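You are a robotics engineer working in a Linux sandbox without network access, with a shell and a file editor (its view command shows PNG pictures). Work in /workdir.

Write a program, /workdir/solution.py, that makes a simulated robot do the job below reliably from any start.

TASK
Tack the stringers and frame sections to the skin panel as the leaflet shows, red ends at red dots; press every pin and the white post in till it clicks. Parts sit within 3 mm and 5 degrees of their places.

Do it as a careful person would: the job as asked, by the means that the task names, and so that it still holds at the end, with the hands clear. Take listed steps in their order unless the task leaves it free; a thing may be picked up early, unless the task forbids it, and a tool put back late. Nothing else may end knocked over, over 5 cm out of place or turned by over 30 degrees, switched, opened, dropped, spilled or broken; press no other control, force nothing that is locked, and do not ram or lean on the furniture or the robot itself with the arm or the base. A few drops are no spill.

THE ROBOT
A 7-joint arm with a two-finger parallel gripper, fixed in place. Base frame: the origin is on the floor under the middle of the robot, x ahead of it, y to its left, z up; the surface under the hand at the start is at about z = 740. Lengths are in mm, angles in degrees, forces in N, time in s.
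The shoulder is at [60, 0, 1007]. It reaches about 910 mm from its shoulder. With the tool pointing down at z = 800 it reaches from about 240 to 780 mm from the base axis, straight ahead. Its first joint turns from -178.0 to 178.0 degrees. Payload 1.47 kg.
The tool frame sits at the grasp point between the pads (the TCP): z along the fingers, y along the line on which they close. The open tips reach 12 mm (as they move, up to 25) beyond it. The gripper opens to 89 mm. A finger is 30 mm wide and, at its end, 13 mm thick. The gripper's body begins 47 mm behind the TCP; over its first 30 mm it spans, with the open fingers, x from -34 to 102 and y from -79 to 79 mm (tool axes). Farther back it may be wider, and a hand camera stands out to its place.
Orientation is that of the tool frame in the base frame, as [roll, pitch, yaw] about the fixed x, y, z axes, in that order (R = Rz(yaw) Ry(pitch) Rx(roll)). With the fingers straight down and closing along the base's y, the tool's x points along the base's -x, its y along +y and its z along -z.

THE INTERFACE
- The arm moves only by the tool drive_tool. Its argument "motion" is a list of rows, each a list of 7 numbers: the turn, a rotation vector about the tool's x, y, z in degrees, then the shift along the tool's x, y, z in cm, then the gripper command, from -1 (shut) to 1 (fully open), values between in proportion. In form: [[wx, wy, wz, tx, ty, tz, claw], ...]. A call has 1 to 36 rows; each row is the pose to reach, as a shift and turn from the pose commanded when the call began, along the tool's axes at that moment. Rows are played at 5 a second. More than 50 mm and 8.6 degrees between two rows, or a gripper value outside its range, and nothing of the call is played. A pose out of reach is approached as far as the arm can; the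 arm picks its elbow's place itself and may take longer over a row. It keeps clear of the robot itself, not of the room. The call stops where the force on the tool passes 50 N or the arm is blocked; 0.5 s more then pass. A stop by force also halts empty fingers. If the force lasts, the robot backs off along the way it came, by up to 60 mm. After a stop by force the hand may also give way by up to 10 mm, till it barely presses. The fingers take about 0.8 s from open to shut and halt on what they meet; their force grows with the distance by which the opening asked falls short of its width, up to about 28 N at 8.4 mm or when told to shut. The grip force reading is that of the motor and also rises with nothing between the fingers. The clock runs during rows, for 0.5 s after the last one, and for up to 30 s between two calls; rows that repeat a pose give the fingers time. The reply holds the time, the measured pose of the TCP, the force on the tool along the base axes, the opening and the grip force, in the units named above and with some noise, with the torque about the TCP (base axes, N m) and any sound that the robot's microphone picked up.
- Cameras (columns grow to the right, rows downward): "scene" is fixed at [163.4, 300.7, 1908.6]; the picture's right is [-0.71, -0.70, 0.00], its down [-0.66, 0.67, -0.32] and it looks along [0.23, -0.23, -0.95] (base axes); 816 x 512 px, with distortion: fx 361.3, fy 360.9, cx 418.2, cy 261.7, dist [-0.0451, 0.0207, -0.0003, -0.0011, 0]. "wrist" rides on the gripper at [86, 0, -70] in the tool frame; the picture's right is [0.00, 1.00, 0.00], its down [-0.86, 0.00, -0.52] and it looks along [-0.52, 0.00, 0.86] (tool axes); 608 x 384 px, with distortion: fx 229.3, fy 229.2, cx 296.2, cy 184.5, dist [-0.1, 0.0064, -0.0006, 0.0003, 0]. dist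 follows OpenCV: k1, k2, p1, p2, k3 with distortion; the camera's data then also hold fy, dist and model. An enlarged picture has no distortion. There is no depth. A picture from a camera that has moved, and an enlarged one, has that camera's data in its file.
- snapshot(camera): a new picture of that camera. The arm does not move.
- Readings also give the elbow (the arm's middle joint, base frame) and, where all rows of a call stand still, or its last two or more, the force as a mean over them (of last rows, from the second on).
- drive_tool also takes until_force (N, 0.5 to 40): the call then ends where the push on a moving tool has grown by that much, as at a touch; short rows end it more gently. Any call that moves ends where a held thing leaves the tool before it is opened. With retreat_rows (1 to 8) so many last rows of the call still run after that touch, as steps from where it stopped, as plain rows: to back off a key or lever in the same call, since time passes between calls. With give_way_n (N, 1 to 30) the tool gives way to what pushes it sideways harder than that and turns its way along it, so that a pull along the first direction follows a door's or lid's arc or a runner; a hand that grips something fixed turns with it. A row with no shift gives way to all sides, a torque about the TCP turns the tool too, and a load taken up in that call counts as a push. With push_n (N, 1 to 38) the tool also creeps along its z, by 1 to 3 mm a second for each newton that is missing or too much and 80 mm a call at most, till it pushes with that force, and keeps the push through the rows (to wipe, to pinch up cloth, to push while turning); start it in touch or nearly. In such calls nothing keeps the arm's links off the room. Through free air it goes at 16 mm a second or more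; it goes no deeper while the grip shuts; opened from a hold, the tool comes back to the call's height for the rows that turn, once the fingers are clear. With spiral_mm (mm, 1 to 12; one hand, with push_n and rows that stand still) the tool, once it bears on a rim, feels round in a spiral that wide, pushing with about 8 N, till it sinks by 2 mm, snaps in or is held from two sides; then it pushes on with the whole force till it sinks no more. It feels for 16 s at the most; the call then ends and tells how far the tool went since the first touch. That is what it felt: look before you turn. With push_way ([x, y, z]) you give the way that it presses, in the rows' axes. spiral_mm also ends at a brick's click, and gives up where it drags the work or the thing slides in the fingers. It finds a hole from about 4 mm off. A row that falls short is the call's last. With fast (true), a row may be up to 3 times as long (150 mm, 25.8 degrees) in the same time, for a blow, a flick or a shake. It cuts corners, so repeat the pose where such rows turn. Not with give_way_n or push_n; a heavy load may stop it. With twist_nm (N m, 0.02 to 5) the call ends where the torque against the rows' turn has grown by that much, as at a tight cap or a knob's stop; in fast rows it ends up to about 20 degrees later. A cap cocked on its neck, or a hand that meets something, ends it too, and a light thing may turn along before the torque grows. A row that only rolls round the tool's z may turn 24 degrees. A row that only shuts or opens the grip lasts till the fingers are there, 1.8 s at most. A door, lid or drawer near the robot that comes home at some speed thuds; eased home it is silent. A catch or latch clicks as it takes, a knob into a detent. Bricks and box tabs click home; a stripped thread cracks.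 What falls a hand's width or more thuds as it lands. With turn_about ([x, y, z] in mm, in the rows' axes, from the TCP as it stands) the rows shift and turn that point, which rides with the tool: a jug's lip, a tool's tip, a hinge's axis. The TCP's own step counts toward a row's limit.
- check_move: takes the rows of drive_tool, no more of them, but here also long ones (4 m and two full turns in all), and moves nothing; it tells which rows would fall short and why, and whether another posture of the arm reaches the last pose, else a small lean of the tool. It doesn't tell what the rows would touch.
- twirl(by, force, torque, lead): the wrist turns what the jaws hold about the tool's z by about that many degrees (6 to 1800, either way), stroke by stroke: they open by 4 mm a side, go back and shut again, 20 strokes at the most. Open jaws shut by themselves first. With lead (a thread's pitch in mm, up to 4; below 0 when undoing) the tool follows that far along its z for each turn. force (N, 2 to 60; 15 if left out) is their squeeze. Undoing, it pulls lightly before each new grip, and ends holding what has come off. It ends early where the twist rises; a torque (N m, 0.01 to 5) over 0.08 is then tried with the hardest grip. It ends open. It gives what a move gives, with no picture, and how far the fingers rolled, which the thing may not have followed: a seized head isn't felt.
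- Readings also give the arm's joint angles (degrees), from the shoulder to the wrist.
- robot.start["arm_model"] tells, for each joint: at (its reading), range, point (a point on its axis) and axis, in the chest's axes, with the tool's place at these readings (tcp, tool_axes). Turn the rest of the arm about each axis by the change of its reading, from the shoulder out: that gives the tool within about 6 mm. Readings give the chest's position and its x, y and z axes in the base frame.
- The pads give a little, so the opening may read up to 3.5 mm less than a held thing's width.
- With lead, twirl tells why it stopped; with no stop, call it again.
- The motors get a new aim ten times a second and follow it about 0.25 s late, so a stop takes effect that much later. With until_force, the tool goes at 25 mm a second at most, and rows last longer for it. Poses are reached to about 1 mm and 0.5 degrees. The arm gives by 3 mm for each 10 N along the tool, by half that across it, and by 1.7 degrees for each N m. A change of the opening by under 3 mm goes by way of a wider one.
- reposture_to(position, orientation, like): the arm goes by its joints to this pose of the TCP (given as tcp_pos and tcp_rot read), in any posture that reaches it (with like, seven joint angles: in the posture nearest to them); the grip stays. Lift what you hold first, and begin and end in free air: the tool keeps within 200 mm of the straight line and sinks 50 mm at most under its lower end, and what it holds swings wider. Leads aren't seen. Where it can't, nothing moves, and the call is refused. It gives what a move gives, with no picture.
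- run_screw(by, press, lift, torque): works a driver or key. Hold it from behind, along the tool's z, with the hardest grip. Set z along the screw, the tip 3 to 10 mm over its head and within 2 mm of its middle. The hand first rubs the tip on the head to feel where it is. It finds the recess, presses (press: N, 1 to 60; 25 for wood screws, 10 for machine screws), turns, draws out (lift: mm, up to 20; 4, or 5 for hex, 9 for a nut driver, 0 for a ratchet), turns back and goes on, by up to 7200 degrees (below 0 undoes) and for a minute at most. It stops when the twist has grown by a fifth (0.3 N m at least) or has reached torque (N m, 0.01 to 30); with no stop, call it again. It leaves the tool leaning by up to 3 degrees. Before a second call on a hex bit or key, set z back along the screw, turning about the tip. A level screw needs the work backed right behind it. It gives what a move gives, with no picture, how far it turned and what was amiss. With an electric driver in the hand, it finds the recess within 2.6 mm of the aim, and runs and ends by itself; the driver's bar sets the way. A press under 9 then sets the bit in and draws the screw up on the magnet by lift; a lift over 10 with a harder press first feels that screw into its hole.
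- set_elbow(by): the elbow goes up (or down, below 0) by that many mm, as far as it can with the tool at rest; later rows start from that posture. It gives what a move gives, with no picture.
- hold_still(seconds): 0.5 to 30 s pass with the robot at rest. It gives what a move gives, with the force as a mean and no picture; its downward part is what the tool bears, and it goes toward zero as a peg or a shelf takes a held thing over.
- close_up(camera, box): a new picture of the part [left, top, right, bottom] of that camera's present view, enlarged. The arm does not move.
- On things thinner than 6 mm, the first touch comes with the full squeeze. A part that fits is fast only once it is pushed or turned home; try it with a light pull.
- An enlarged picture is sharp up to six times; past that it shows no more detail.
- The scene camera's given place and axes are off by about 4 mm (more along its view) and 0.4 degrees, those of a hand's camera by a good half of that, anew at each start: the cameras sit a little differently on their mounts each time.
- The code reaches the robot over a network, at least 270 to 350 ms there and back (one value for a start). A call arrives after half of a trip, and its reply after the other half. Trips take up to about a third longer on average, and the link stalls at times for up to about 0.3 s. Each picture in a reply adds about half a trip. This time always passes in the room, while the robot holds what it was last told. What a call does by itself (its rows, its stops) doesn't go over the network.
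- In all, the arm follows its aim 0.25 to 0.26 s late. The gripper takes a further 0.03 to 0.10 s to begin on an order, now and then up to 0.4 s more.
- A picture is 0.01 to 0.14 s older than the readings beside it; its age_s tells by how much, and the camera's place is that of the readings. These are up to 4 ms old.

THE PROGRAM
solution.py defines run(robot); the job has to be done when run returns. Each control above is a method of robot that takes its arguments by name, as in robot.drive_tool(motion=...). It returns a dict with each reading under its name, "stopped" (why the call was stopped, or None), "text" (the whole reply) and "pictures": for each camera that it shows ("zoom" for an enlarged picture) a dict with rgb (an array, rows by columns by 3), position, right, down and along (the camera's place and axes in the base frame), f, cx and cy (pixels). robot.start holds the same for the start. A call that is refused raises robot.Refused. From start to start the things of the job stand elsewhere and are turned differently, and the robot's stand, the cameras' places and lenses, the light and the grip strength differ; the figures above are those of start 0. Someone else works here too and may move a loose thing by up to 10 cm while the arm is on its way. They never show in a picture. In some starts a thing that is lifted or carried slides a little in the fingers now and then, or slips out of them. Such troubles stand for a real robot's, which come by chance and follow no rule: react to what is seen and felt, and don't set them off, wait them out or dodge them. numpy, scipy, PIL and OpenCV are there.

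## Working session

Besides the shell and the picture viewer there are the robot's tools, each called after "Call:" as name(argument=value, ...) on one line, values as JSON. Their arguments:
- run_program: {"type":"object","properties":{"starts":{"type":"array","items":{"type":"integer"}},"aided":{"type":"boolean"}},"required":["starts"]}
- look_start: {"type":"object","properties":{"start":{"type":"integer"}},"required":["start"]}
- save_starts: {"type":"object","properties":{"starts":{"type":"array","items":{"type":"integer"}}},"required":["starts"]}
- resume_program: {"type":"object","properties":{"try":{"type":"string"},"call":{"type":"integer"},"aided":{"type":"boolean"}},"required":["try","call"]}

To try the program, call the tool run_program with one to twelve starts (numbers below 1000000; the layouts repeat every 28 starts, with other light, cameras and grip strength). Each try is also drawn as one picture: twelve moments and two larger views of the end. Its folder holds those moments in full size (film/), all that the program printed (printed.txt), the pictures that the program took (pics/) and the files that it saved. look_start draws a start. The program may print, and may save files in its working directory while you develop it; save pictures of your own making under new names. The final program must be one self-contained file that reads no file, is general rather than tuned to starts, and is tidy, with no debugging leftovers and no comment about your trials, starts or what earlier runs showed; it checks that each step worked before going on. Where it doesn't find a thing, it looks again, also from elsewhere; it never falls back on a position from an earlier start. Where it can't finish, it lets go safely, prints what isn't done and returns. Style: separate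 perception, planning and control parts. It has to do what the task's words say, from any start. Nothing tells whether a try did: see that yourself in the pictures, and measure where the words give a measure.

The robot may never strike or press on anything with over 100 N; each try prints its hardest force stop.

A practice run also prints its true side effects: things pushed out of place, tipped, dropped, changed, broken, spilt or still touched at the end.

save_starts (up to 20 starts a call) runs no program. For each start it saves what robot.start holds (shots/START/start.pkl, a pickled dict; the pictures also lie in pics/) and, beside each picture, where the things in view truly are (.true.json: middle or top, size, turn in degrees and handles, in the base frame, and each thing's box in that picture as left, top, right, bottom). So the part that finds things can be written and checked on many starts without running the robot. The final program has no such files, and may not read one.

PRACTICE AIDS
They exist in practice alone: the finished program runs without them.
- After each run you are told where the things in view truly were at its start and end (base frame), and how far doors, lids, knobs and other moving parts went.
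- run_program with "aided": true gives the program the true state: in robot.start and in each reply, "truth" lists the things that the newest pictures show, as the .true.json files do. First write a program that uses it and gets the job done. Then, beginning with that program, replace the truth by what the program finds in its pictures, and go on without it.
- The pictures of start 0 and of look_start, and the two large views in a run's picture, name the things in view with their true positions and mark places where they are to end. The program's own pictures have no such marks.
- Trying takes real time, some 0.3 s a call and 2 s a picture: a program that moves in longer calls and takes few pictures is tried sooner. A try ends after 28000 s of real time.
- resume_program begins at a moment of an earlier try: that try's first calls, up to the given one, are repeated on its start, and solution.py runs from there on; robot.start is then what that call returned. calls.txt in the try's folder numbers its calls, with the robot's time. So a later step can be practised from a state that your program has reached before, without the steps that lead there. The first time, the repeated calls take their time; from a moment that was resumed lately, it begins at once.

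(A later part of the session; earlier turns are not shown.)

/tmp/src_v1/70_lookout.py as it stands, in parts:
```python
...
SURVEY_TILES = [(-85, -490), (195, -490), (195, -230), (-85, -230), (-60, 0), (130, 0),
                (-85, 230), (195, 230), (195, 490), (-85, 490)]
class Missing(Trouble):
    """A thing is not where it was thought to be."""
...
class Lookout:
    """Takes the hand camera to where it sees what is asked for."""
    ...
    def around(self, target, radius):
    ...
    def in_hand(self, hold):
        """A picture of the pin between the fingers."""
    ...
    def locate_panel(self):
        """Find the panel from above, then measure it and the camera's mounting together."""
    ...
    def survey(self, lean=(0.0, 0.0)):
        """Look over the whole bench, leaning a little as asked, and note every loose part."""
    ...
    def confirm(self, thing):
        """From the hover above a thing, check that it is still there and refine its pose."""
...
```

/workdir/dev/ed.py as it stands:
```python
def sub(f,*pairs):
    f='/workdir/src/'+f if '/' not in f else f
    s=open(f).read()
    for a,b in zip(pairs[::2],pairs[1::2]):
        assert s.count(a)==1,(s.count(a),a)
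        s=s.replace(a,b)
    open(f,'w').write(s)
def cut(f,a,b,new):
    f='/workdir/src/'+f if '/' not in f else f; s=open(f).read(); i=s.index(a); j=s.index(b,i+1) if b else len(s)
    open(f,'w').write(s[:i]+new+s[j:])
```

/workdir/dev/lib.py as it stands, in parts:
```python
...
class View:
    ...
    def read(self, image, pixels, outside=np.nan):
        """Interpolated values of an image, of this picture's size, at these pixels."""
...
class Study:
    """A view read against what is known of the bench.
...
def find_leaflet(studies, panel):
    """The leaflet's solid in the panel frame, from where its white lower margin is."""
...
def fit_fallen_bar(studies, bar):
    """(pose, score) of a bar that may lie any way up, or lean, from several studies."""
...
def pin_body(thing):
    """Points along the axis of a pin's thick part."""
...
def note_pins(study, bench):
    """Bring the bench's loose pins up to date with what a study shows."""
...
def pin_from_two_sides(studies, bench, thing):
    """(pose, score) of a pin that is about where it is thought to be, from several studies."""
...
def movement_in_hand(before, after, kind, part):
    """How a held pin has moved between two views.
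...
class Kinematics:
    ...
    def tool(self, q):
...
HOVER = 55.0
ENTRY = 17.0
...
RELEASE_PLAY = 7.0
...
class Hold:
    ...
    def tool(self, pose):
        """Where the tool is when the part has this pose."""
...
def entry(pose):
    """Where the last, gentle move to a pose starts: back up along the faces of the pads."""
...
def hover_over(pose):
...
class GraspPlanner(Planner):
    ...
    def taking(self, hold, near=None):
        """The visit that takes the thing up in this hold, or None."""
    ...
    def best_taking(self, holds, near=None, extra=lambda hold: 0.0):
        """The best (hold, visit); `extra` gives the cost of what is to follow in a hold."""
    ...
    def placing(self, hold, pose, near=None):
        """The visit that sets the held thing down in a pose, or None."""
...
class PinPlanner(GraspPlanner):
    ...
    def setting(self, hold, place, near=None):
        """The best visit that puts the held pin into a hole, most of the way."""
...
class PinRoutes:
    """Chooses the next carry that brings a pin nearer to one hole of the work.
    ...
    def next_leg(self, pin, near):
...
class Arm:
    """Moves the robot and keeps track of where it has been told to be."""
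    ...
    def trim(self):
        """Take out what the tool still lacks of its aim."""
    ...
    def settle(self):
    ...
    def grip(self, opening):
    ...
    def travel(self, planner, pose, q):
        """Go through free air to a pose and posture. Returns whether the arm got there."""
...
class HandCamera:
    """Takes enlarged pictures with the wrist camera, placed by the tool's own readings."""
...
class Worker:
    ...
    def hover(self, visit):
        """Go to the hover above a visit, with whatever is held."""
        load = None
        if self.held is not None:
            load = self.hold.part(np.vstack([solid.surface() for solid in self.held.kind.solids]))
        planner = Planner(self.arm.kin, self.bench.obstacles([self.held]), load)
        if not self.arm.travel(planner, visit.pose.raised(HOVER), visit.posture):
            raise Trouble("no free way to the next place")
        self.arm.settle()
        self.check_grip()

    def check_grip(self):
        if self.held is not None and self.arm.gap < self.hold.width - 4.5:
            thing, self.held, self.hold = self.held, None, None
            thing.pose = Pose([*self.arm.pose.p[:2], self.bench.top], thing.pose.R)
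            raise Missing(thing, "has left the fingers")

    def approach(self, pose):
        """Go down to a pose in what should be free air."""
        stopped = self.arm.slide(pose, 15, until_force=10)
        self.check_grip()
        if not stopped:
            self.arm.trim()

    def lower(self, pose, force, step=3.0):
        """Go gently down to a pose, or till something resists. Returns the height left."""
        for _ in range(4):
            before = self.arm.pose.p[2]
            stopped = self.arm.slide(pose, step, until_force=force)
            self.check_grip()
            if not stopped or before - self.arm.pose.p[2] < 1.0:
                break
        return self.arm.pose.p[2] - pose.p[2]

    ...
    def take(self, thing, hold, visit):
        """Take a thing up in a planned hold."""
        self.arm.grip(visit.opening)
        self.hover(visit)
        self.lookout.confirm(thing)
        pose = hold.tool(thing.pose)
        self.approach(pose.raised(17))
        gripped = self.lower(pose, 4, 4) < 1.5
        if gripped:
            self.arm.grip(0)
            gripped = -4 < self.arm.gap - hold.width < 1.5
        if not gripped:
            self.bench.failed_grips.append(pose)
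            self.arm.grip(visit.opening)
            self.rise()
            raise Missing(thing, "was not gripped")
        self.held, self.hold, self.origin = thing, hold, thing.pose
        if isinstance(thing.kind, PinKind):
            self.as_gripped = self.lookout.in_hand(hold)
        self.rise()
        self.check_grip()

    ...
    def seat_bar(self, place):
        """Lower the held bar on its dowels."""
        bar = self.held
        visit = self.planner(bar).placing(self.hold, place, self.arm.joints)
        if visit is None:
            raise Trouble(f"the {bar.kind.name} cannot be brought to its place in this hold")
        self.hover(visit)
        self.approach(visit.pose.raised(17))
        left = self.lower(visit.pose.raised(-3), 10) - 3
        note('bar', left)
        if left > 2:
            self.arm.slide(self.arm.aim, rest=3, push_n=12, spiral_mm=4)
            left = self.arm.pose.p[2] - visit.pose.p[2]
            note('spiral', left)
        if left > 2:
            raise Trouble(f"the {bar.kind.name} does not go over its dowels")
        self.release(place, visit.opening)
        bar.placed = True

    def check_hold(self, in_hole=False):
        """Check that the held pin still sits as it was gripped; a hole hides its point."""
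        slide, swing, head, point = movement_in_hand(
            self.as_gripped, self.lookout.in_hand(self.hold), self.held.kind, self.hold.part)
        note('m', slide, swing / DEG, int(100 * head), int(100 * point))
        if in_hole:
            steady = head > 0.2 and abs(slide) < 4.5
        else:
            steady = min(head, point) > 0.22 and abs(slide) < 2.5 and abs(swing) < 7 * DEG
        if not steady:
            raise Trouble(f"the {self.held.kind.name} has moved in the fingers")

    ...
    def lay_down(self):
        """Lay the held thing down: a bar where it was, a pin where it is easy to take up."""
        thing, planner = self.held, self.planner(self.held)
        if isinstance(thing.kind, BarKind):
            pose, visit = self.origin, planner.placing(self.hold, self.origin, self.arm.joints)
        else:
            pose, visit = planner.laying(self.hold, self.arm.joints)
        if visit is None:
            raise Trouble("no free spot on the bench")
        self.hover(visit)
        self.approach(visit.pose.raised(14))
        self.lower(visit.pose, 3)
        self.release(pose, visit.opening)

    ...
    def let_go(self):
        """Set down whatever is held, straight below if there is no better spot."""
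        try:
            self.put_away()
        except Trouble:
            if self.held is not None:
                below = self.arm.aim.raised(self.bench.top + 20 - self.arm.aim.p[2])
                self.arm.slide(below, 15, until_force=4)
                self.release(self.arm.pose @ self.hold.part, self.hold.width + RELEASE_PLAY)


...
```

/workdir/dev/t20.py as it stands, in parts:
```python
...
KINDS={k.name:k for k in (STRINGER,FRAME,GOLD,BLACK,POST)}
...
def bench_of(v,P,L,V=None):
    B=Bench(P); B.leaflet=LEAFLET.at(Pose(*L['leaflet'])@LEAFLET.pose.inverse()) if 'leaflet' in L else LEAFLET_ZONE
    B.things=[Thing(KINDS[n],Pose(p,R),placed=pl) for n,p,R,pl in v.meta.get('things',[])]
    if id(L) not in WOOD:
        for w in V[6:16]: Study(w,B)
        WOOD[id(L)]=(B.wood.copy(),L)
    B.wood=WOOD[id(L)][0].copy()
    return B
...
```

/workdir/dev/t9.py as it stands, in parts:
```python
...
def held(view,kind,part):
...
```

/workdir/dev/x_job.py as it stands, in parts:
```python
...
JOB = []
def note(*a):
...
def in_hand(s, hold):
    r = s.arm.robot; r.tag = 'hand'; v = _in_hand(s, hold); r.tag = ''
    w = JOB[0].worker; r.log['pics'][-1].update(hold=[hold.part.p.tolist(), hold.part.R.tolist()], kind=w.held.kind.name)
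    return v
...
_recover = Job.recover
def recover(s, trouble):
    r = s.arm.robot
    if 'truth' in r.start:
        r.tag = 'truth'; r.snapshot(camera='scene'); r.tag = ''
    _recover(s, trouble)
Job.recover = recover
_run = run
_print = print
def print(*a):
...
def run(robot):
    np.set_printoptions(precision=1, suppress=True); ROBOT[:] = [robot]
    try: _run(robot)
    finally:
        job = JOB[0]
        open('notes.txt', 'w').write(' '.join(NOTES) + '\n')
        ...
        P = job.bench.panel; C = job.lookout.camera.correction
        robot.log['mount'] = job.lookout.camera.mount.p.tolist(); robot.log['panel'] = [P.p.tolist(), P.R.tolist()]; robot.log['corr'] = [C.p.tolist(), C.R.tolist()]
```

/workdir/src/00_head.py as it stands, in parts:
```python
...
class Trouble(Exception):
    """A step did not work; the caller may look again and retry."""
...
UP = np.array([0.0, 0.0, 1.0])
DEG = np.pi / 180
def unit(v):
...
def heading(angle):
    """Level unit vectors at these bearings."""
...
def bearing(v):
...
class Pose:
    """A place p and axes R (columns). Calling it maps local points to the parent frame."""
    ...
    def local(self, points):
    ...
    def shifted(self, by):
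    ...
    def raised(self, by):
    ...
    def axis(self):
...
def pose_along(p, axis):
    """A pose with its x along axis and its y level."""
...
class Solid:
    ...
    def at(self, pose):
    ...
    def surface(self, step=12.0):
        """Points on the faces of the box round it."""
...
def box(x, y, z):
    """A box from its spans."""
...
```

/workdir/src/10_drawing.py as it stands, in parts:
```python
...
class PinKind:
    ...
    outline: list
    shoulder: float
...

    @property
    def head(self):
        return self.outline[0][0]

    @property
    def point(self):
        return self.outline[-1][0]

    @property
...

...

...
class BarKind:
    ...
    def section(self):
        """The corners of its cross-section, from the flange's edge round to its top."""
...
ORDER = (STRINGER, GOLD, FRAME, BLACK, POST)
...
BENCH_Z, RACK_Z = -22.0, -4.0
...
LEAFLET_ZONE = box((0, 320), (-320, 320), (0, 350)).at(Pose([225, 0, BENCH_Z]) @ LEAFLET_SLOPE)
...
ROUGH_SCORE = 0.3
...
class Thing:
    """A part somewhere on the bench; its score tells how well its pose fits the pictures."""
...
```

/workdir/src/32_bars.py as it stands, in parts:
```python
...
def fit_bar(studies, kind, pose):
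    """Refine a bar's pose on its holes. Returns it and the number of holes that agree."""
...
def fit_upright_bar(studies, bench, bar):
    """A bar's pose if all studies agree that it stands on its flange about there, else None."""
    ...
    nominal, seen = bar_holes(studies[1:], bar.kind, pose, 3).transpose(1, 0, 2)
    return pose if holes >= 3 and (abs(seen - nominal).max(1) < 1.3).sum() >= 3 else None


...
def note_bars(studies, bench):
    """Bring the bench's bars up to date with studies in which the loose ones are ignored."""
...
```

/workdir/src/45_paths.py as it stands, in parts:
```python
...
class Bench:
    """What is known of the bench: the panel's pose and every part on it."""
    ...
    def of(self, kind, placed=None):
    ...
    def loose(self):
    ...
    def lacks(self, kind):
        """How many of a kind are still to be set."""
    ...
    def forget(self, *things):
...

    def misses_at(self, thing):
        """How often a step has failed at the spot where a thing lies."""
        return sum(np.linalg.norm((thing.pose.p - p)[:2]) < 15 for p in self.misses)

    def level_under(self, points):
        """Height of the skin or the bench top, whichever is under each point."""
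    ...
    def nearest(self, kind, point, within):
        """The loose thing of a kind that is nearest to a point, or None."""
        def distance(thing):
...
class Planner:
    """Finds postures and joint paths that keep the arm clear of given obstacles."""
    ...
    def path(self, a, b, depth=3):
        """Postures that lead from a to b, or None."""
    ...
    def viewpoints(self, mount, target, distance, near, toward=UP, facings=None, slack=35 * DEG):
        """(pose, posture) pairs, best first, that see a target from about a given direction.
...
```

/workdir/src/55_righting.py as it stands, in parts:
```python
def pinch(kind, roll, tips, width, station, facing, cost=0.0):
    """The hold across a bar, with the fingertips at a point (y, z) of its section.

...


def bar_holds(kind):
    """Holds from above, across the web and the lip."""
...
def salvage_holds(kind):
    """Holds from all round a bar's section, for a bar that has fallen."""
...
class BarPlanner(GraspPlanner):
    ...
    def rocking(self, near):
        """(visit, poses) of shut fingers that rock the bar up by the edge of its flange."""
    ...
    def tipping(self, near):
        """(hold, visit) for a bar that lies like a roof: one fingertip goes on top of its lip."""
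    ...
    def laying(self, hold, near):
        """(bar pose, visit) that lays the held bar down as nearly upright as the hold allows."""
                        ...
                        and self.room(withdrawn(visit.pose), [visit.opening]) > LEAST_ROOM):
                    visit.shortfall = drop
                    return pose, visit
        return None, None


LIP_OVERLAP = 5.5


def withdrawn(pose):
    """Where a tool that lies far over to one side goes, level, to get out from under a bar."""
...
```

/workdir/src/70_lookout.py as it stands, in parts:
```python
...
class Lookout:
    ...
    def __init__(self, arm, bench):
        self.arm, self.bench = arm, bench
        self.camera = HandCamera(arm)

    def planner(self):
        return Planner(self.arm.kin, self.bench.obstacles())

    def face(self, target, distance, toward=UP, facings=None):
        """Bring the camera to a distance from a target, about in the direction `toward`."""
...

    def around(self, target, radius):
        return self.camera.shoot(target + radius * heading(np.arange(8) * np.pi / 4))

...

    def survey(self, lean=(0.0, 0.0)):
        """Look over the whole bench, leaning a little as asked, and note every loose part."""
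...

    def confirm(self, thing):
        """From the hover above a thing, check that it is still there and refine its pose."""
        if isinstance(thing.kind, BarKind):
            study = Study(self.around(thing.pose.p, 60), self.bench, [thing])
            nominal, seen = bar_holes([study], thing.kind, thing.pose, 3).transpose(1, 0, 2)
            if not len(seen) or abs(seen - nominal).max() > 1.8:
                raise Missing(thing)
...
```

```bash
cd /workdir; cat > src/75_hands.py <<'P'
# ======================================================================================
# Control: taking up, carrying and setting down
# ======================================================================================

class Hand:
    """Handles one thing at a time, and checks each step by sight and touch."""

    def __init__(self, arm, bench, lookout):
        self.arm, self.bench, self.lookout = arm, bench, lookout
        self.held = self.hold = self.as_gripped = None

    def planner(self, thing):
        planner = BarPlanner if isinstance(thing.kind, BarKind) else PinPlanner
        return planner(self.arm.kin, self.bench, thing)

    def hover(self, visit):
        """Go to the hover above a visit, with whatever is held."""
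        load = None
        if self.held is not None:
            load = self.hold.part(np.vstack([solid.surface() for solid in self.held.kind.solids]))
        planner = Planner(self.arm.kin, self.bench.obstacles([self.held]), load)
        if not self.arm.travel(planner, hover_over(visit.pose), visit.posture):
            raise Trouble("no free way to the next place")
        self.arm.settle()
        self.check_grip()

    def feels(self, width):
        """Whether the shut fingers are about this far apart."""
        return max(width - 4.5, 1.0) < self.arm.gap < width + 4

    def check_grip(self):
        if self.held is not None and not self.feels(self.hold.width):
            if self.arm.gap > 1.0:
                return
            thing, self.held, self.hold = self.held, None, None
            thing.pose = Pose([*self.arm.pose.p[:2], self.bench.top], thing.pose.R)
            raise Missing(thing, "has left the fingers")

    def approach(self, pose):
        """Go down to a pose in what should be free air."""
        stopped = self.arm.slide(pose, 15, until_force=10)
        self.check_grip()
        if not stopped:
            self.arm.trim()

    def lower(self, pose, force, step=3.0):
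        """Go gently down to a pose, or till something resists. Returns the height left."""
        for _ in range(4):
            before = self.arm.pose.p[2]
            stopped = self.arm.slide(pose, step, until_force=force)
            self.check_grip()
            left = self.arm.pose.p[2] - pose.p[2]
            if before - self.arm.pose.p[2] < 1.0 if stopped else left < 0.8:
                break
        return left

    def rise(self, by=HOVER):
        goal = self.arm.aim.raised(by)
        if self.arm.slide(goal, 15) and self.arm.gap < 1.0:
            self.arm.slide(goal, 15)

    def take(self, thing, hold, visit):
        """Take a thing up in a planned hold."""
        self.arm.grip(visit.opening)
        self.hover(visit)
        self.lookout.confirm(thing)
        pose = hold.tool(thing.pose)
        self.approach(entry(pose))
        if self.lower(pose, 4, 4) > 1.5:
            self.give_up(thing, visit)
        self.lift(thing, hold, visit)

    def lift(self, thing, hold, visit):
        """Shut the fingers on a thing that is between them, and raise it."""
        self.arm.grip(0)
        note('grip', self.arm.gap)
        if not self.feels(hold.width):
            self.give_up(thing, visit)
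        self.held, self.hold = thing, hold
        if isinstance(thing.kind, PinKind):
            self.as_gripped = self.lookout.in_hand(hold)
        self.rise()
        self.check_grip()

    def give_up(self, thing, visit):
        self.bench.failed_grips.append(visit.pose)
        self.arm.grip(visit.opening)
        self.arm.slide(entry(self.arm.aim), 15)
        self.rise(HOVER - ENTRY)
        raise Missing(thing, "was not gripped")

    def release(self, pose, opening):
        """Open the fingers, note that the held thing has this pose, and take the hand clear."""
        lower_finger_sinks = (opening - self.arm.gap) / 2 * abs(self.arm.aim.R[2, 1])
        self.arm.slide(self.arm.aim.raised(1.3 * lower_finger_sinks), 4, opening, rest=2)
        self.held.pose = pose
        self.held = self.hold = None
        if abs(self.arm.aim.R[2, 1]) > 0.5:
            self.arm.slide(withdrawn(self.arm.aim), 5, until_force=12)
        self.rise()

    def lay_down(self):
        """Lay the held thing down on a free spot, where it is easy to take up again."""
        pose, visit = self.planner(self.held).laying(self.hold, self.arm.joints)
        if visit is None:
            raise Trouble("no free spot on the bench")
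        self.hover(visit)
        self.approach(visit.pose.raised(ENTRY))
        self.lower(visit.pose.raised(-visit.shortfall), 3)
        self.release(pose, visit.opening)

    def put_away(self):
        """Lift the hand from among the things and empty it, after a step that did not work."""
        missing = self.bench.top + 110 - self.arm.pose.p[2]
        if missing > 0:
            self.rise(missing)
        self.check_grip()
        if self.held is not None:
            self.lay_down()

    def let_go(self):
        """Set down whatever is held, straight below if there is no better spot."""
        try:
            self.put_away()
        except Trouble:
            if self.held is not None:
                below = self.arm.aim.raised(self.bench.top + 20 - self.arm.aim.p[2])
                self.arm.slide(below, 15, until_force=4)
                self.release(self.arm.pose @ self.hold.part, self.hold.width + RELEASE_PLAY)


class BarStep:
    """Brings a stringer or a frame section to one place on the skin."""

    def __init__(self, hand, kind, place):
        self.hand, self.kind, self.place = hand, kind, place
        self.arm, self.bench, self.lookout = hand.arm, hand.bench, hand.lookout

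    def rank(self, bar):
        """Lower for the bar to take first: one that has fallen may be in the way."""
        fallen = bar.score == ROUGH_SCORE or not bar.upright
        return (0.4 * self.bench.misses_at(bar) - fallen
                + np.linalg.norm(bar.pose.p - self.place.p) / 1000)

    def carry_out(self, bar):
        for _ in range(7):
            self.lookout.inspect_bar(bar)
            note('\n' + self.kind.name[:5], *self.bench.panel.local(bar.pose.p).round().astype(int), 'roll', bar.pose.roll / DEG, 'pitch', bar.pose.axis[2] / DEG, int(100 * bar.score))
            planner = self.hand.planner(bar)
            if bar.upright:
                def placing_cost(hold):
                    visit = planner.placing(hold, self.place)
                    return visit.cost if visit else np.inf
                hold, visit = planner.best_taking(bar_holds(self.kind), self.arm.joints, placing_cost)
                if hold is not None:
                    self.hand.take(bar, hold, visit)
                    return self.seat(bar)
            if not self.rock(bar, planner) and not self.tip(bar, planner):
                self.salvage(bar, planner)
        raise Trouble(f"a {self.kind.name} does not stand up")

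    def seat(self, bar):
        """Lower the held bar on its dowels."""
        hand, arm = self.hand, self.arm
        visit = hand.planner(bar).placing(hand.hold, self.place, arm.joints)
        hand.hover(visit)
        hand.approach(entry(visit.pose))
        left = hand.lower(visit.pose.raised(-3), 10) - 3
        note('bar', left)
        if left > 2:
            arm.slide(arm.aim, rest=3, push_n=12, spiral_mm=4)
            left = arm.pose.p[2] - visit.pose.p[2]
            note('spiral', left)
        if left > 2:
            raise Trouble(f"a {self.kind.name} does not go over its dowels")
        hand.release(self.place, visit.opening)
        self.lookout.confirm(bar)
        bar.pose, bar.placed = self.place, True

    def rock(self, bar, planner):
        """Rock a bar that lies on its side onto its flange. Returns False if it is not so."""
        visit, arc = planner.rocking(self.arm.joints)
        if visit is None:
            return False
        note('rock')
        self.arm.grip(0)
        self.hand.hover(visit)
        self.hand.approach(visit.pose.raised(5))
        if not self.arm.slide(visit.pose.raised(-4), 2, until_force=3):
            raise Missing(bar)
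        pressing = self.arm.pose.p[2] - visit.pose.p[2] - 1.2
        for pose in arc:
            self.arm.slide(pose.raised(pressing), 3, until_force=20)
        self.hand.rise()
        heel = self.kind.section[1]
        bar.pose = pose_along(bar.pose(heel), bar.pose.axis) @ Pose(-heel)
        return True

    def tip(self, bar, planner):
        """Tip a bar that lies like a roof, and lay it on its side. Returns False if it is not so."""
        hold, visit = planner.tipping(self.arm.joints)
        if visit is None:
            return False
        note('tip')
        arm = self.arm
        arm.grip(visit.opening)
        self.hand.hover(visit)
        self.hand.approach(visit.pose.raised(4))
        if not arm.slide(visit.pose.raised(-4), 2, until_force=2):
            self.hand.give_up(bar, visit)
        touch, outward = Pose(arm.pose.p, visit.pose.R), unit(np.cross(bar.pose.axis, UP))
        for down, out in ((4, 0.5), (7.5, 2.5)):
            arm.slide(touch.shifted(out * outward - down * UP), 2, until_force=20)
        arm.slide(arm.aim.raised(2), 3, hold.width + 4, rest=3)
        self.hand.lift(bar, hold, visit)
        self.hand.lay_down()
        return True

    def salvage(self, bar, planner):
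        """Carry a bar to a free spot, in whatever hold it allows."""
        hold, visit = planner.best_taking(salvage_holds(self.kind), self.arm.joints)
        if hold is None:
            raise Trouble(f"a {self.kind.name} cannot be gripped where it lies")
        note('salvage', np.arctan2(*-hold.part.R[2, 1:]) / DEG, hold.cost, visit.cost)
        self.hand.take(bar, hold, visit)
        self.hand.lay_down()


class PinStep:
    """Brings a pin or the post to one hole, and presses it home."""

    FEELING_PATTERN = ((0, 0), (2.3, 0), (-2.3, 0), (0, 2), (0, -2), (4.6, 0), (-4.6, 0))
    PRESSES = ((0.25, 20), (0.5, 28), (0.0, 36))

    def __init__(self, hand, kind, place):
        self.hand, self.kind, self.place = hand, kind, place
        self.arm, self.bench, self.lookout = hand.arm, hand.bench, hand.lookout
        self.routes = PinRoutes(hand.arm.kin, hand.bench, kind, place)

    def stands_in_place(self, pin):
        return np.linalg.norm((pin.pose.p - self.place.p)[:2]) < 4 and pin.pose.axis[2] < -0.98

    def rank(self, pin):
        """Lower for the pin to take first: one on the panel, else one that is easy to set."""
        if self.stands_in_place(pin):
            return -9
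        leg = self.routes.next_leg(pin, self.arm.joints)
        in_the_way = self.bench.level_under(pin.pose.p) > self.bench.top
        return ((leg.carries / 2 + (leg.hold.cost + leg.taking.cost) / 10 if leg else 6)
                + 0.6 * self.bench.misses_at(pin) + 2 * (pin.score < 0.6) - 2 * in_the_way)

    def carry_out(self, pin):
        for _ in range(5):
            pin = self.lookout.inspect_pin(pin)
            if self.stands_in_place(pin) and not self.bench.misses_at(pin):
                note('\nstands')
                return self.press(pin)
            leg = self.routes.next_leg(pin, self.arm.joints)
            note('\n' + self.kind.name[:5], *self.bench.panel.local(pin.pose.p).round().astype(int), int(100 * pin.score), 'XDRS'[leg.carries if leg else 0], *([leg.hold.cost, leg.taking.cost, leg.taking.opening] if leg else []))
            if leg is None:
                raise Trouble(f"a {self.kind.name} cannot be gripped where it lies")
            self.hand.take(pin, leg.hold, leg.taking)
            if leg.goal is None:
                self.hand.lay_down()
                continue
            self.insert(pin, leg.goal)
            if leg.goal is self.place:
                return self.press(pin)
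        raise Trouble(f"a {self.kind.name} does not stay where it is put")

    def check_hold(self, in_hole=False):
        """Check that the held pin still sits as it was gripped; a hole hides its point."""
        hand = self.hand
        slide, swing, head, point = movement_in_hand(
            hand.as_gripped, self.lookout.in_hand(hand.hold), self.kind, hand.hold.part)
        note('m', slide, swing / DEG, int(100 * head), int(100 * point))
        if in_hole:
            steady = head > 0.2 and abs(slide) < 4.5
        else:
            steady = min(head, point) > 0.22 and abs(slide) < 2.5 and abs(swing) < 7 * DEG
        if not steady:
            raise Trouble(f"a {self.kind.name} has moved in the fingers")

    def insert(self, pin, goal):
        """Feel the held pin into a hole, and leave it standing there."""
        hand = self.hand
        visit = hand.planner(pin).setting(hand.hold, goal, self.arm.joints)
        if visit is None:
            raise Trouble(f"no room to set a {self.kind.name}")
        hand.hover(visit)
        self.arm.heard = ""
        ahead = unit(visit.pose.axis * [1, 1, 0])
        for along, across in self.FEELING_PATTERN:
            self.check_hold()
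            pose = visit.pose.shifted(along * ahead + across * np.cross(UP, ahead))
            hand.approach(pose.raised(self.kind.shank + 5 - visit.shortfall))
            left = visit.shortfall + hand.lower(pose, 6, 2)
            note('in', left, visit.shortfall)
            if left < 8:
                self.check_hold(in_hole=True)
                return hand.release(goal.raised(max(left, 0)), visit.opening)
            self.arm.slide(pose.raised(HOVER), 15)
        raise Trouble(f"a {self.kind.name} does not find its hole")

    def press(self, pin):
        """Press on the head of the pin that stands in the hole, till it clicks.

        Under load the arm yields outward, so the press slants inward to keep the pin upright.
        """
        hand, arm = self.hand, self.arm
        visit = hand.planner(pin).pressing(self.place, arm.joints)
        if visit is None:
            raise Trouble(f"no room to press a {self.kind.name}")
        arm.grip(0)
        hand.hover(visit)
        contact, inward = visit.pose.raised(4), -unit(visit.pose.p * [1, 1, 0])
        for slant, force in self.PRESSES:
            way = slant * inward - UP
            hand.approach(contact.shifted(-8 * way))
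            for _ in range(2):
                arm.slide(contact.shifted(18 * way), 2, until_force=force)
                arm.settle()
                left = arm.pose.p[2] - visit.pose.p[2]
                note('press', left, arm.heard)
                home = abs(left) < (3 if "snap" in arm.heard else 1)
                if home or left < 0:
                    hand.rise()
                    if not home:
                        raise Missing(pin, "is not in its hole")
                    pin.pose, pin.placed = self.place, True
                    return
            hand.rise(12)
        raise Trouble(f"a {self.kind.name} does not click")
P
cat > src/80_job.py <<'P'
# ======================================================================================
# The job
# ======================================================================================

class Job:
    """The leaflet's steps in their order, each tried again until it has worked."""

    def __init__(self, robot):
        self.arm, self.bench = Arm(robot), Bench()
        self.lookout = Lookout(self.arm, self.bench)
        self.hand = Hand(self.arm, self.bench, self.lookout)

    def work(self):
        self.lookout.locate_panel()
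        self.lookout.survey()
        for kind in ORDER:
            step = BarStep if isinstance(kind, BarKind) else PinStep
            for place in kind.places:
                self.fill(step(self.hand, kind, self.bench.panel @ place))

    def finish(self):
        """Leave the hand empty and well clear of the work."""
        self.hand.let_go()
        self.hand.rise(max(0.0, self.bench.top + 220 - self.arm.pose.p[2]))

    def undone(self):
        return [f"{self.bench.lacks(kind)} x {kind.name}" for kind in ORDER if self.bench.lacks(kind)]

    def fill(self, step):
        """Do a step with one part after another, looking the bench over when none is left.

        A spot where things went wrong twice is tried again only after the next look round.
        """
        earlier = len(self.bench.misses)
        for round_ in range(5):
            if round_:
                self.lookout.survey()
            for _ in range(10):
                things = [thing for thing in self.bench.of(step.kind, placed=False)
                          if self.bench.misses_at(thing, earlier) < 2 + round_]
                if not things:
                    break
                if self.attempt(step, min(things, key=step.rank)):
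                    return
        raise Trouble(f"a {step.kind.name} could not be set")

    def attempt(self, step, thing):
        """Do a step with a part, and tidy up after it if it fails. Returns whether it worked."""
        spot, known = thing.pose.p, len(self.bench.of(step.kind, placed=False))
        try:
            step.carry_out(thing)
            return True
        except Trouble as trouble:
            print("Trying again:", trouble)
            note('TROUBLE', str(trouble))
            self.bench.misses.append(spot)
            self.recover(trouble, step.place.p)
        if len(self.bench.of(step.kind, placed=False)) < min(known, self.bench.lacks(step.kind)):
            self.lookout.survey()
        return False

    def recover(self, trouble, spot):
        """Empty the hand, then look where a thing went missing, or else at the given spot."""
        for _ in range(3):
            if isinstance(trouble, Missing):
                self.bench.forget(trouble.thing)
                spot = trouble.thing.pose.p
            try:
                self.hand.put_away()
                return self.lookout.search(spot)
            except Trouble as further:
                note('FURTHER', str(further))
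                trouble = further
        if self.hand.held is not None:
            raise trouble


def run(robot):
    job = Job(robot)
    try:
        job.work()
    except (Trouble, robot.Refused) as trouble:
        print("Stopped:", trouble)
    finally:
        job.finish()
    print("Not done: " + ", ".join(job.undone()) if job.undone() else "All parts are set.")
P
cat > /tmp/e6.py <<'P'
import sys; sys.path.insert(0,'dev')
from ed import *
sub('75_hands.py','''        if self.held is not None and not self.feels(self.hold.width):
            if self.arm.gap > 1.0:
                return
''','''        if self.held is not None and self.arm.gap < EMPTY_GAP:
''','''    def feels(self, width):
        """Whether the shut fingers are about this far apart."""
        return max(width - 4.5, 1.0) < self.arm.gap < width + 4

''','','if not self.feels(hold.width):','if not max(hold.width - 4.5, EMPTY_GAP) < self.arm.gap < hold.width + 3:',
'and self.arm.gap < 1.0:','and self.arm.gap < EMPTY_GAP:','class Hand:','EMPTY_GAP = 1.0\n\n\nclass Hand:')
sub('55_righting.py','visit.shortfall = drop\n','visit.shortfall = drop + 3\n','''LIP_OVERLAP = 5.5


''','','def pinch(kind, roll, tips,','LIP_OVERLAP = 5.5\n\n\ndef pinch(kind, roll, tips,')
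s=open('src/55_righting.py').read().replace('pinch(kind, ','pinch('); open('src/55_righting.py','w').write(s)
sub('10_drawing.py','''    @property
    def corners(self):
        return np.vstack([solid.corners() for solid in self.solids])''','''    @property
    def corners(self):
        return np.vstack([solid.corners() for solid in self.solids])

    @property
    def upright(self):
        """Whether a bar is known to stand flat on its flange."""
        return self.score > ROUGH_SCORE and self.pose.R[2, 2] > 1 - 1e-9''')
sub('75_hands.py','''        fallen = bar.score == ROUGH_SCORE or not bar.upright
        return (0.4 * self.bench.misses_at(bar) - fallen
''','''        return (0.4 * self.bench.misses_at(bar) + bar.upright
''')
sub('45_paths.py','''    def misses_at(self, thing):
        """How often a step has failed at the spot where a thing lies."""
        return sum(np.linalg.norm((thing.pose.p - p)[:2]) < 15 for p in self.misses)''','''    def misses_at(self, thing, since=0):
        """How often a step has failed with a part from the spot where a thing lies."""
        return sum(np.linalg.norm((thing.pose.p - p)[:2]) < 15 for p in self.misses[since:])''')
sub('32_bars.py','''    return pose if holes >= 3 and (abs(seen - nominal).max(1) < 1.3).sum() >= 3 else None''','''    if holes < 3 or (abs(seen - nominal).max(1) < 1.5).sum() < 3:
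        return None
    return fit_bar(studies, bar.kind, pose)[0]''')
f='70_lookout.py'
cut(f,'    def face(','    def around','''    def can_face(self, target, distance, toward=UP, facings=None):
        """Bring the camera to a distance from a target, about in the direction `toward`.

        Returns whether there is a place to look from.
        """
        planner = self.planner()
        return any(self.arm.travel(planner, pose, q) for farther in (0, 50, 120)
                   for pose, q in planner.viewpoints(self.camera.mount, target, distance + farther,
                                                     self.arm.joints, toward, facings)[:4])

    def face(self, *view):
        if not self.can_face(*view):
            raise Trouble("no place to look from")

''')
cut(f,'    def survey(','    def confirm','''    def survey(self):
        """Look over the whole bench, each time from other angles, and note every loose part."""
        panel, views = self.bench.panel, []
        toward = panel.R @ unit(UP + 0.35 * (self.surveys > 0) * heading(2.1 * self.surveys))
        self.surveys += 1
        for x, y in SURVEY_TILES:
            if self.can_face(panel([x, y, BENCH_Z]), 370, toward,
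                             bearing(panel.axis) + np.radians([0, 15, -15, 40, -40])):
                views.append(self.camera.shoot(panel(
                    [(x + a, y + b, BENCH_Z) for a in (-140, 140) for b in (-190, 190)])))
        self.bench.forget(*self.bench.loose())
        studies = [Study(view, self.bench) for view in views]
        if self.bench.leaflet is LEAFLET_ZONE:
            self.bench.leaflet = find_leaflet(studies, panel)
        note_bars(studies, self.bench)
        for view in views:
            note_pins(Study(view, self.bench), self.bench)

    def search(self, point):
        """Look widely round a point, and note what lies there now."""
        self.face(point, 380)
        note_bars([Study(self.around(point, 250), self.bench, self.bench.loose())], self.bench)
        note_pins(Study(self.around(point, 150), self.bench), self.bench)

    def inspect_bar(self, bar):
        """Measure a bar: on its holes if it stands upright, else on its outline from three sides."""
        level, studies = pose_along(bar.pose.p, bar.pose.axis), []
        reach = bar.kind.half_length + 15
        for lean in (-0.5, 0, 0.7):
            self.face(level.p, 270, unit(UP + lean * level.R[:, 1]),
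                      bearing(level.axis) + np.radians([90, -90, 60, -60, 120, -120]))
            view = self.camera.shoot(box((-reach, reach), (-45, 45), (-10, 40)).at(level).corners())
            studies.append(Study(view, self.bench, [bar]))
            if len(studies) == 3:
                bar.pose, bar.score = fit_fallen_bar(studies, bar)
            if len(studies) > 1 and bar.pose.R[2, 2] > 0.99:
                pose = fit_upright_bar(studies[:2], self.bench, bar)
                if pose is not None:
                    bar.pose, bar.score = pose, 1.0
                    return
        if bar.score < 0.55:
            raise Missing(bar)

    def inspect_pin(self, pin):
        """Measure a pin from two sides, and note its neighbours. Returns it as seen now."""
        across, studies = pose_along(pin.pose.p, pin.pose.axis).R[:, 1], []
        across *= np.sign(across @ (self.arm.pose.p - pin.pose.p)) or 1
        along, lean = np.cross(UP, across), 0.5 + 0.3 * abs(pin.pose.axis[2])
        obstacles = self.bench.obstacles([pin])

        def hidden(toward):
            sight = pin_body(pin)[:, None] + np.arange(8, 60, 4)[:, None] * toward
            return (obstacles.distance(sight).min(1) < 3).mean() > 0.3
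        for toward in sorted(unit(UP + lean * np.array([across, -across, along, -along])), key=hidden):
            if len(studies) < 2 and self.can_face(pin.pose.p, 200, toward):
                studies.append(Study(self.around(pin.pose.p, 75), self.bench))
                note_pins(studies[-1], self.bench)
                seen = self.bench.nearest(pin.kind, pin.pose.p, 30)
                if seen is None:
                    raise Missing(pin)
                pin = seen
        if not studies:
            raise Trouble("no place to look from")
        pin.pose, pin.score = pin_from_two_sides(studies, self.bench, pin)
        if pin.score < 0.5:
            raise Missing(pin)
        return pin

''')
sub(f,'''        self.camera = HandCamera(arm)
''','''        self.camera = HandCamera(arm)
        self.surveys = 0
''','''        if isinstance(thing.kind, BarKind):
            study''','''        if isinstance(thing.kind, BarKind):
            if not thing.upright:
                return
            study''')
sub('dev/x_job.py','JOB[0].worker','JOB[0].hand','def recover(s, trouble):','def recover(s, *a):','_recover(s, trouble)','_recover(s, *a)')
sub('dev/x_job.py','_run = run\n','''_shoot = HandCamera.shoot
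def shoot(s, points):
    v = _shoot(s, points); b = JOB[0].bench
    s.arm.robot.log['pics'][-1]['things'] = [(o.kind.name, o.pose.p.round(2).tolist(), o.pose.R.round(5).tolist(), o.placed, float(o.score)) for o in b.things]
    return v
HandCamera.shoot = shoot
_run = run
''',"robot.log['mount'] =","robot.log['leaflet'] = [job.bench.leaflet.pose.p.tolist(), job.bench.leaflet.pose.R.tolist()]; robot.log['mount'] =")
sub('dev/t20.py',"B.things=[Thing(KINDS[n],Pose(p,R),placed=pl) for n,p,R,pl in v.meta.get('things',[])]","B.things=[Thing(KINDS[t[0]],Pose(t[1],t[2]),(t+[1])[4],t[3]) for t in v.meta.get('things',[])]")
P
python3 /tmp/e6.py; dev/build.sh dev/x_log.py dev/x_job.py; cat dev/t5.py
```

```text
2733 solution.py
import sys,time; sys.path.insert(0,'dev')
from lib import *; from util import *
def true_bench(s):
    st=pickle.load(open(f'/workdir/shots/{s}/start.pkl','rb')); P=true_panel(s); P.p[2]=762; b=Bench(P); b.leaflet=LEAFLET.at(Pose([255,-20,BENCH_Z]))
    T={}
    for c in ('scene','wrist'):
        for t in json.load(open(f'/workdir/shots/{s}/pics/000_{c}.true.json'))['things']: T[tuple(t['centre'])]=t
    for t in T.values():
        if 'pin' in t['name'] or 'post' in t['name']:
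            k,p=true_pin(t)
            if t['tilt']>=86 and t['tilt']<=91 and p.p[2]<751: p=pose_along(*k.lying(np.r_[p.p[:2],740],p.axis))
            b.things.append(Thing(k,p))
    return Kinematics(st),b
if __name__=='__main__':
  for s in map(int,sys.argv[1:]):
    kin,b=true_bench(s); P=b.panel; out=[]; t0=time.time()
    for kind in (STRINGER,GOLD,FRAME,BLACK,POST):
        for place in kind.places:
            place=P@place
            if isinstance(kind,BarKind): b.things.append(Thing(kind,place,placed=True)); continue
            L=b.of(kind,False); tag='?'
            cache={}
            def extra(h):
                if id(h) not in cache: cache[id(h)]=g.setting(h,place)
                return cache[id(h)].cost if cache[id(h)] else np.inf
            H=setting_holds(kind); th=None
            for t in L:
                g=GraspPlanner(kin,b,t); h,v=g.best_taking(H,None,extra)
                if h: th=t; i=[x.cost for x in H].index(h.cost); tag=f'{i}'; break
            if th is None:
                for t in L:
                    g=GraspPlanner(kin,b,t); h,v=g.best_taking(carrying_holds(kind))
                    if h: th=t; tag='E' if h.width>30 else 'S'; tag+='' if g.laying(h,v.posture)[1] else '!'; break
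            if th is None and L: th=L[0]; tag='X'+str(P.local(th.pose.p).round())
            if th is None: th=Thing(kind,place); b.things.append(th)
            g=GraspPlanner(kin,b,th); extra(H[0]); v=cache[id(H[0])]
            if v is None: tag+=f'({wrap(bearing(v.pose.axis)-bearing(P.axis))/DEG:.0f},{v.shortfall:.0f},{v.cost:.1f})' if v else '(none)'
            if not g.pressing(place): tag+='P!'
            out.append(tag); th.pose=place; th.placed=True
    print(s,*out,round(time.time()-t0))
```

```bash
cd /workdir; wc -l src/*; ls dev runs | head -150
```

```text
   178 src/00_head.py
   179 src/10_drawing.py
   137 src/20_view.py
    63 src/25_panel.py
   163 src/30_study.py
   114 src/32_bars.py
    64 src/33_toppled.py
   244 src/34_pins.py
   166 src/40_kinematics.py
   179 src/45_paths.py
   291 src/50_grasps.py
   135 src/55_righting.py
   132 src/60_arm.py
   170 src/70_lookout.py
   329 src/75_hands.py
    86 src/80_job.py
  2630 total
dev:
b1.py
b2.py
ba0.py
base0.py
build.sh
cal0.npy
calls.py
ed.py
hand.py
ik1.py
k2.py
kin0.py
lib.py
m1.py
notes.sh
res.py
sheet.py
sol_020.py
t1.py
t10.py
t11.py
t12.py
t2.py
t20.py
t21.py
t22.py
t23.py
t24.py
t25.py
t26.py
t27.py
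t3.py
t4.py
t5.py
t6.py
t7.py
t8.py
t9.py
util.py
x_drop.py
x_e1.py
x_e2.py
x_e3.py
x_e4.py
x_job.py
x_log.py
x_note.py
x_p.py
x_res.py
x_survey.py
x_tip.py

runs:
002_start0
003_start0
004_start0
005_start0
006_start0
007_start0
008_start0
009_start0
010_start0
012_start0
013_start0
016_start7
017_start0
017_start10
017_start2
017_start3
017_start5
017_start6
017_start7
017_start8
018_start0
019_start0
020_start0
020_start1
020_start3
021_start0
021_start1
021_start2
021_start6
021_start7
021_start8
022_start8
023_start8
024_start8
025_start8
026_start0
027_start0
028_start0
029_start0
030_start0
031_start1
032_start0
033_start0
034_start0
035_start0
036_start0
037_start0
038_start0
039_start0
040_start0
041_start0
042_start3
042_start33
042_start6
042_start7
042_start8
```

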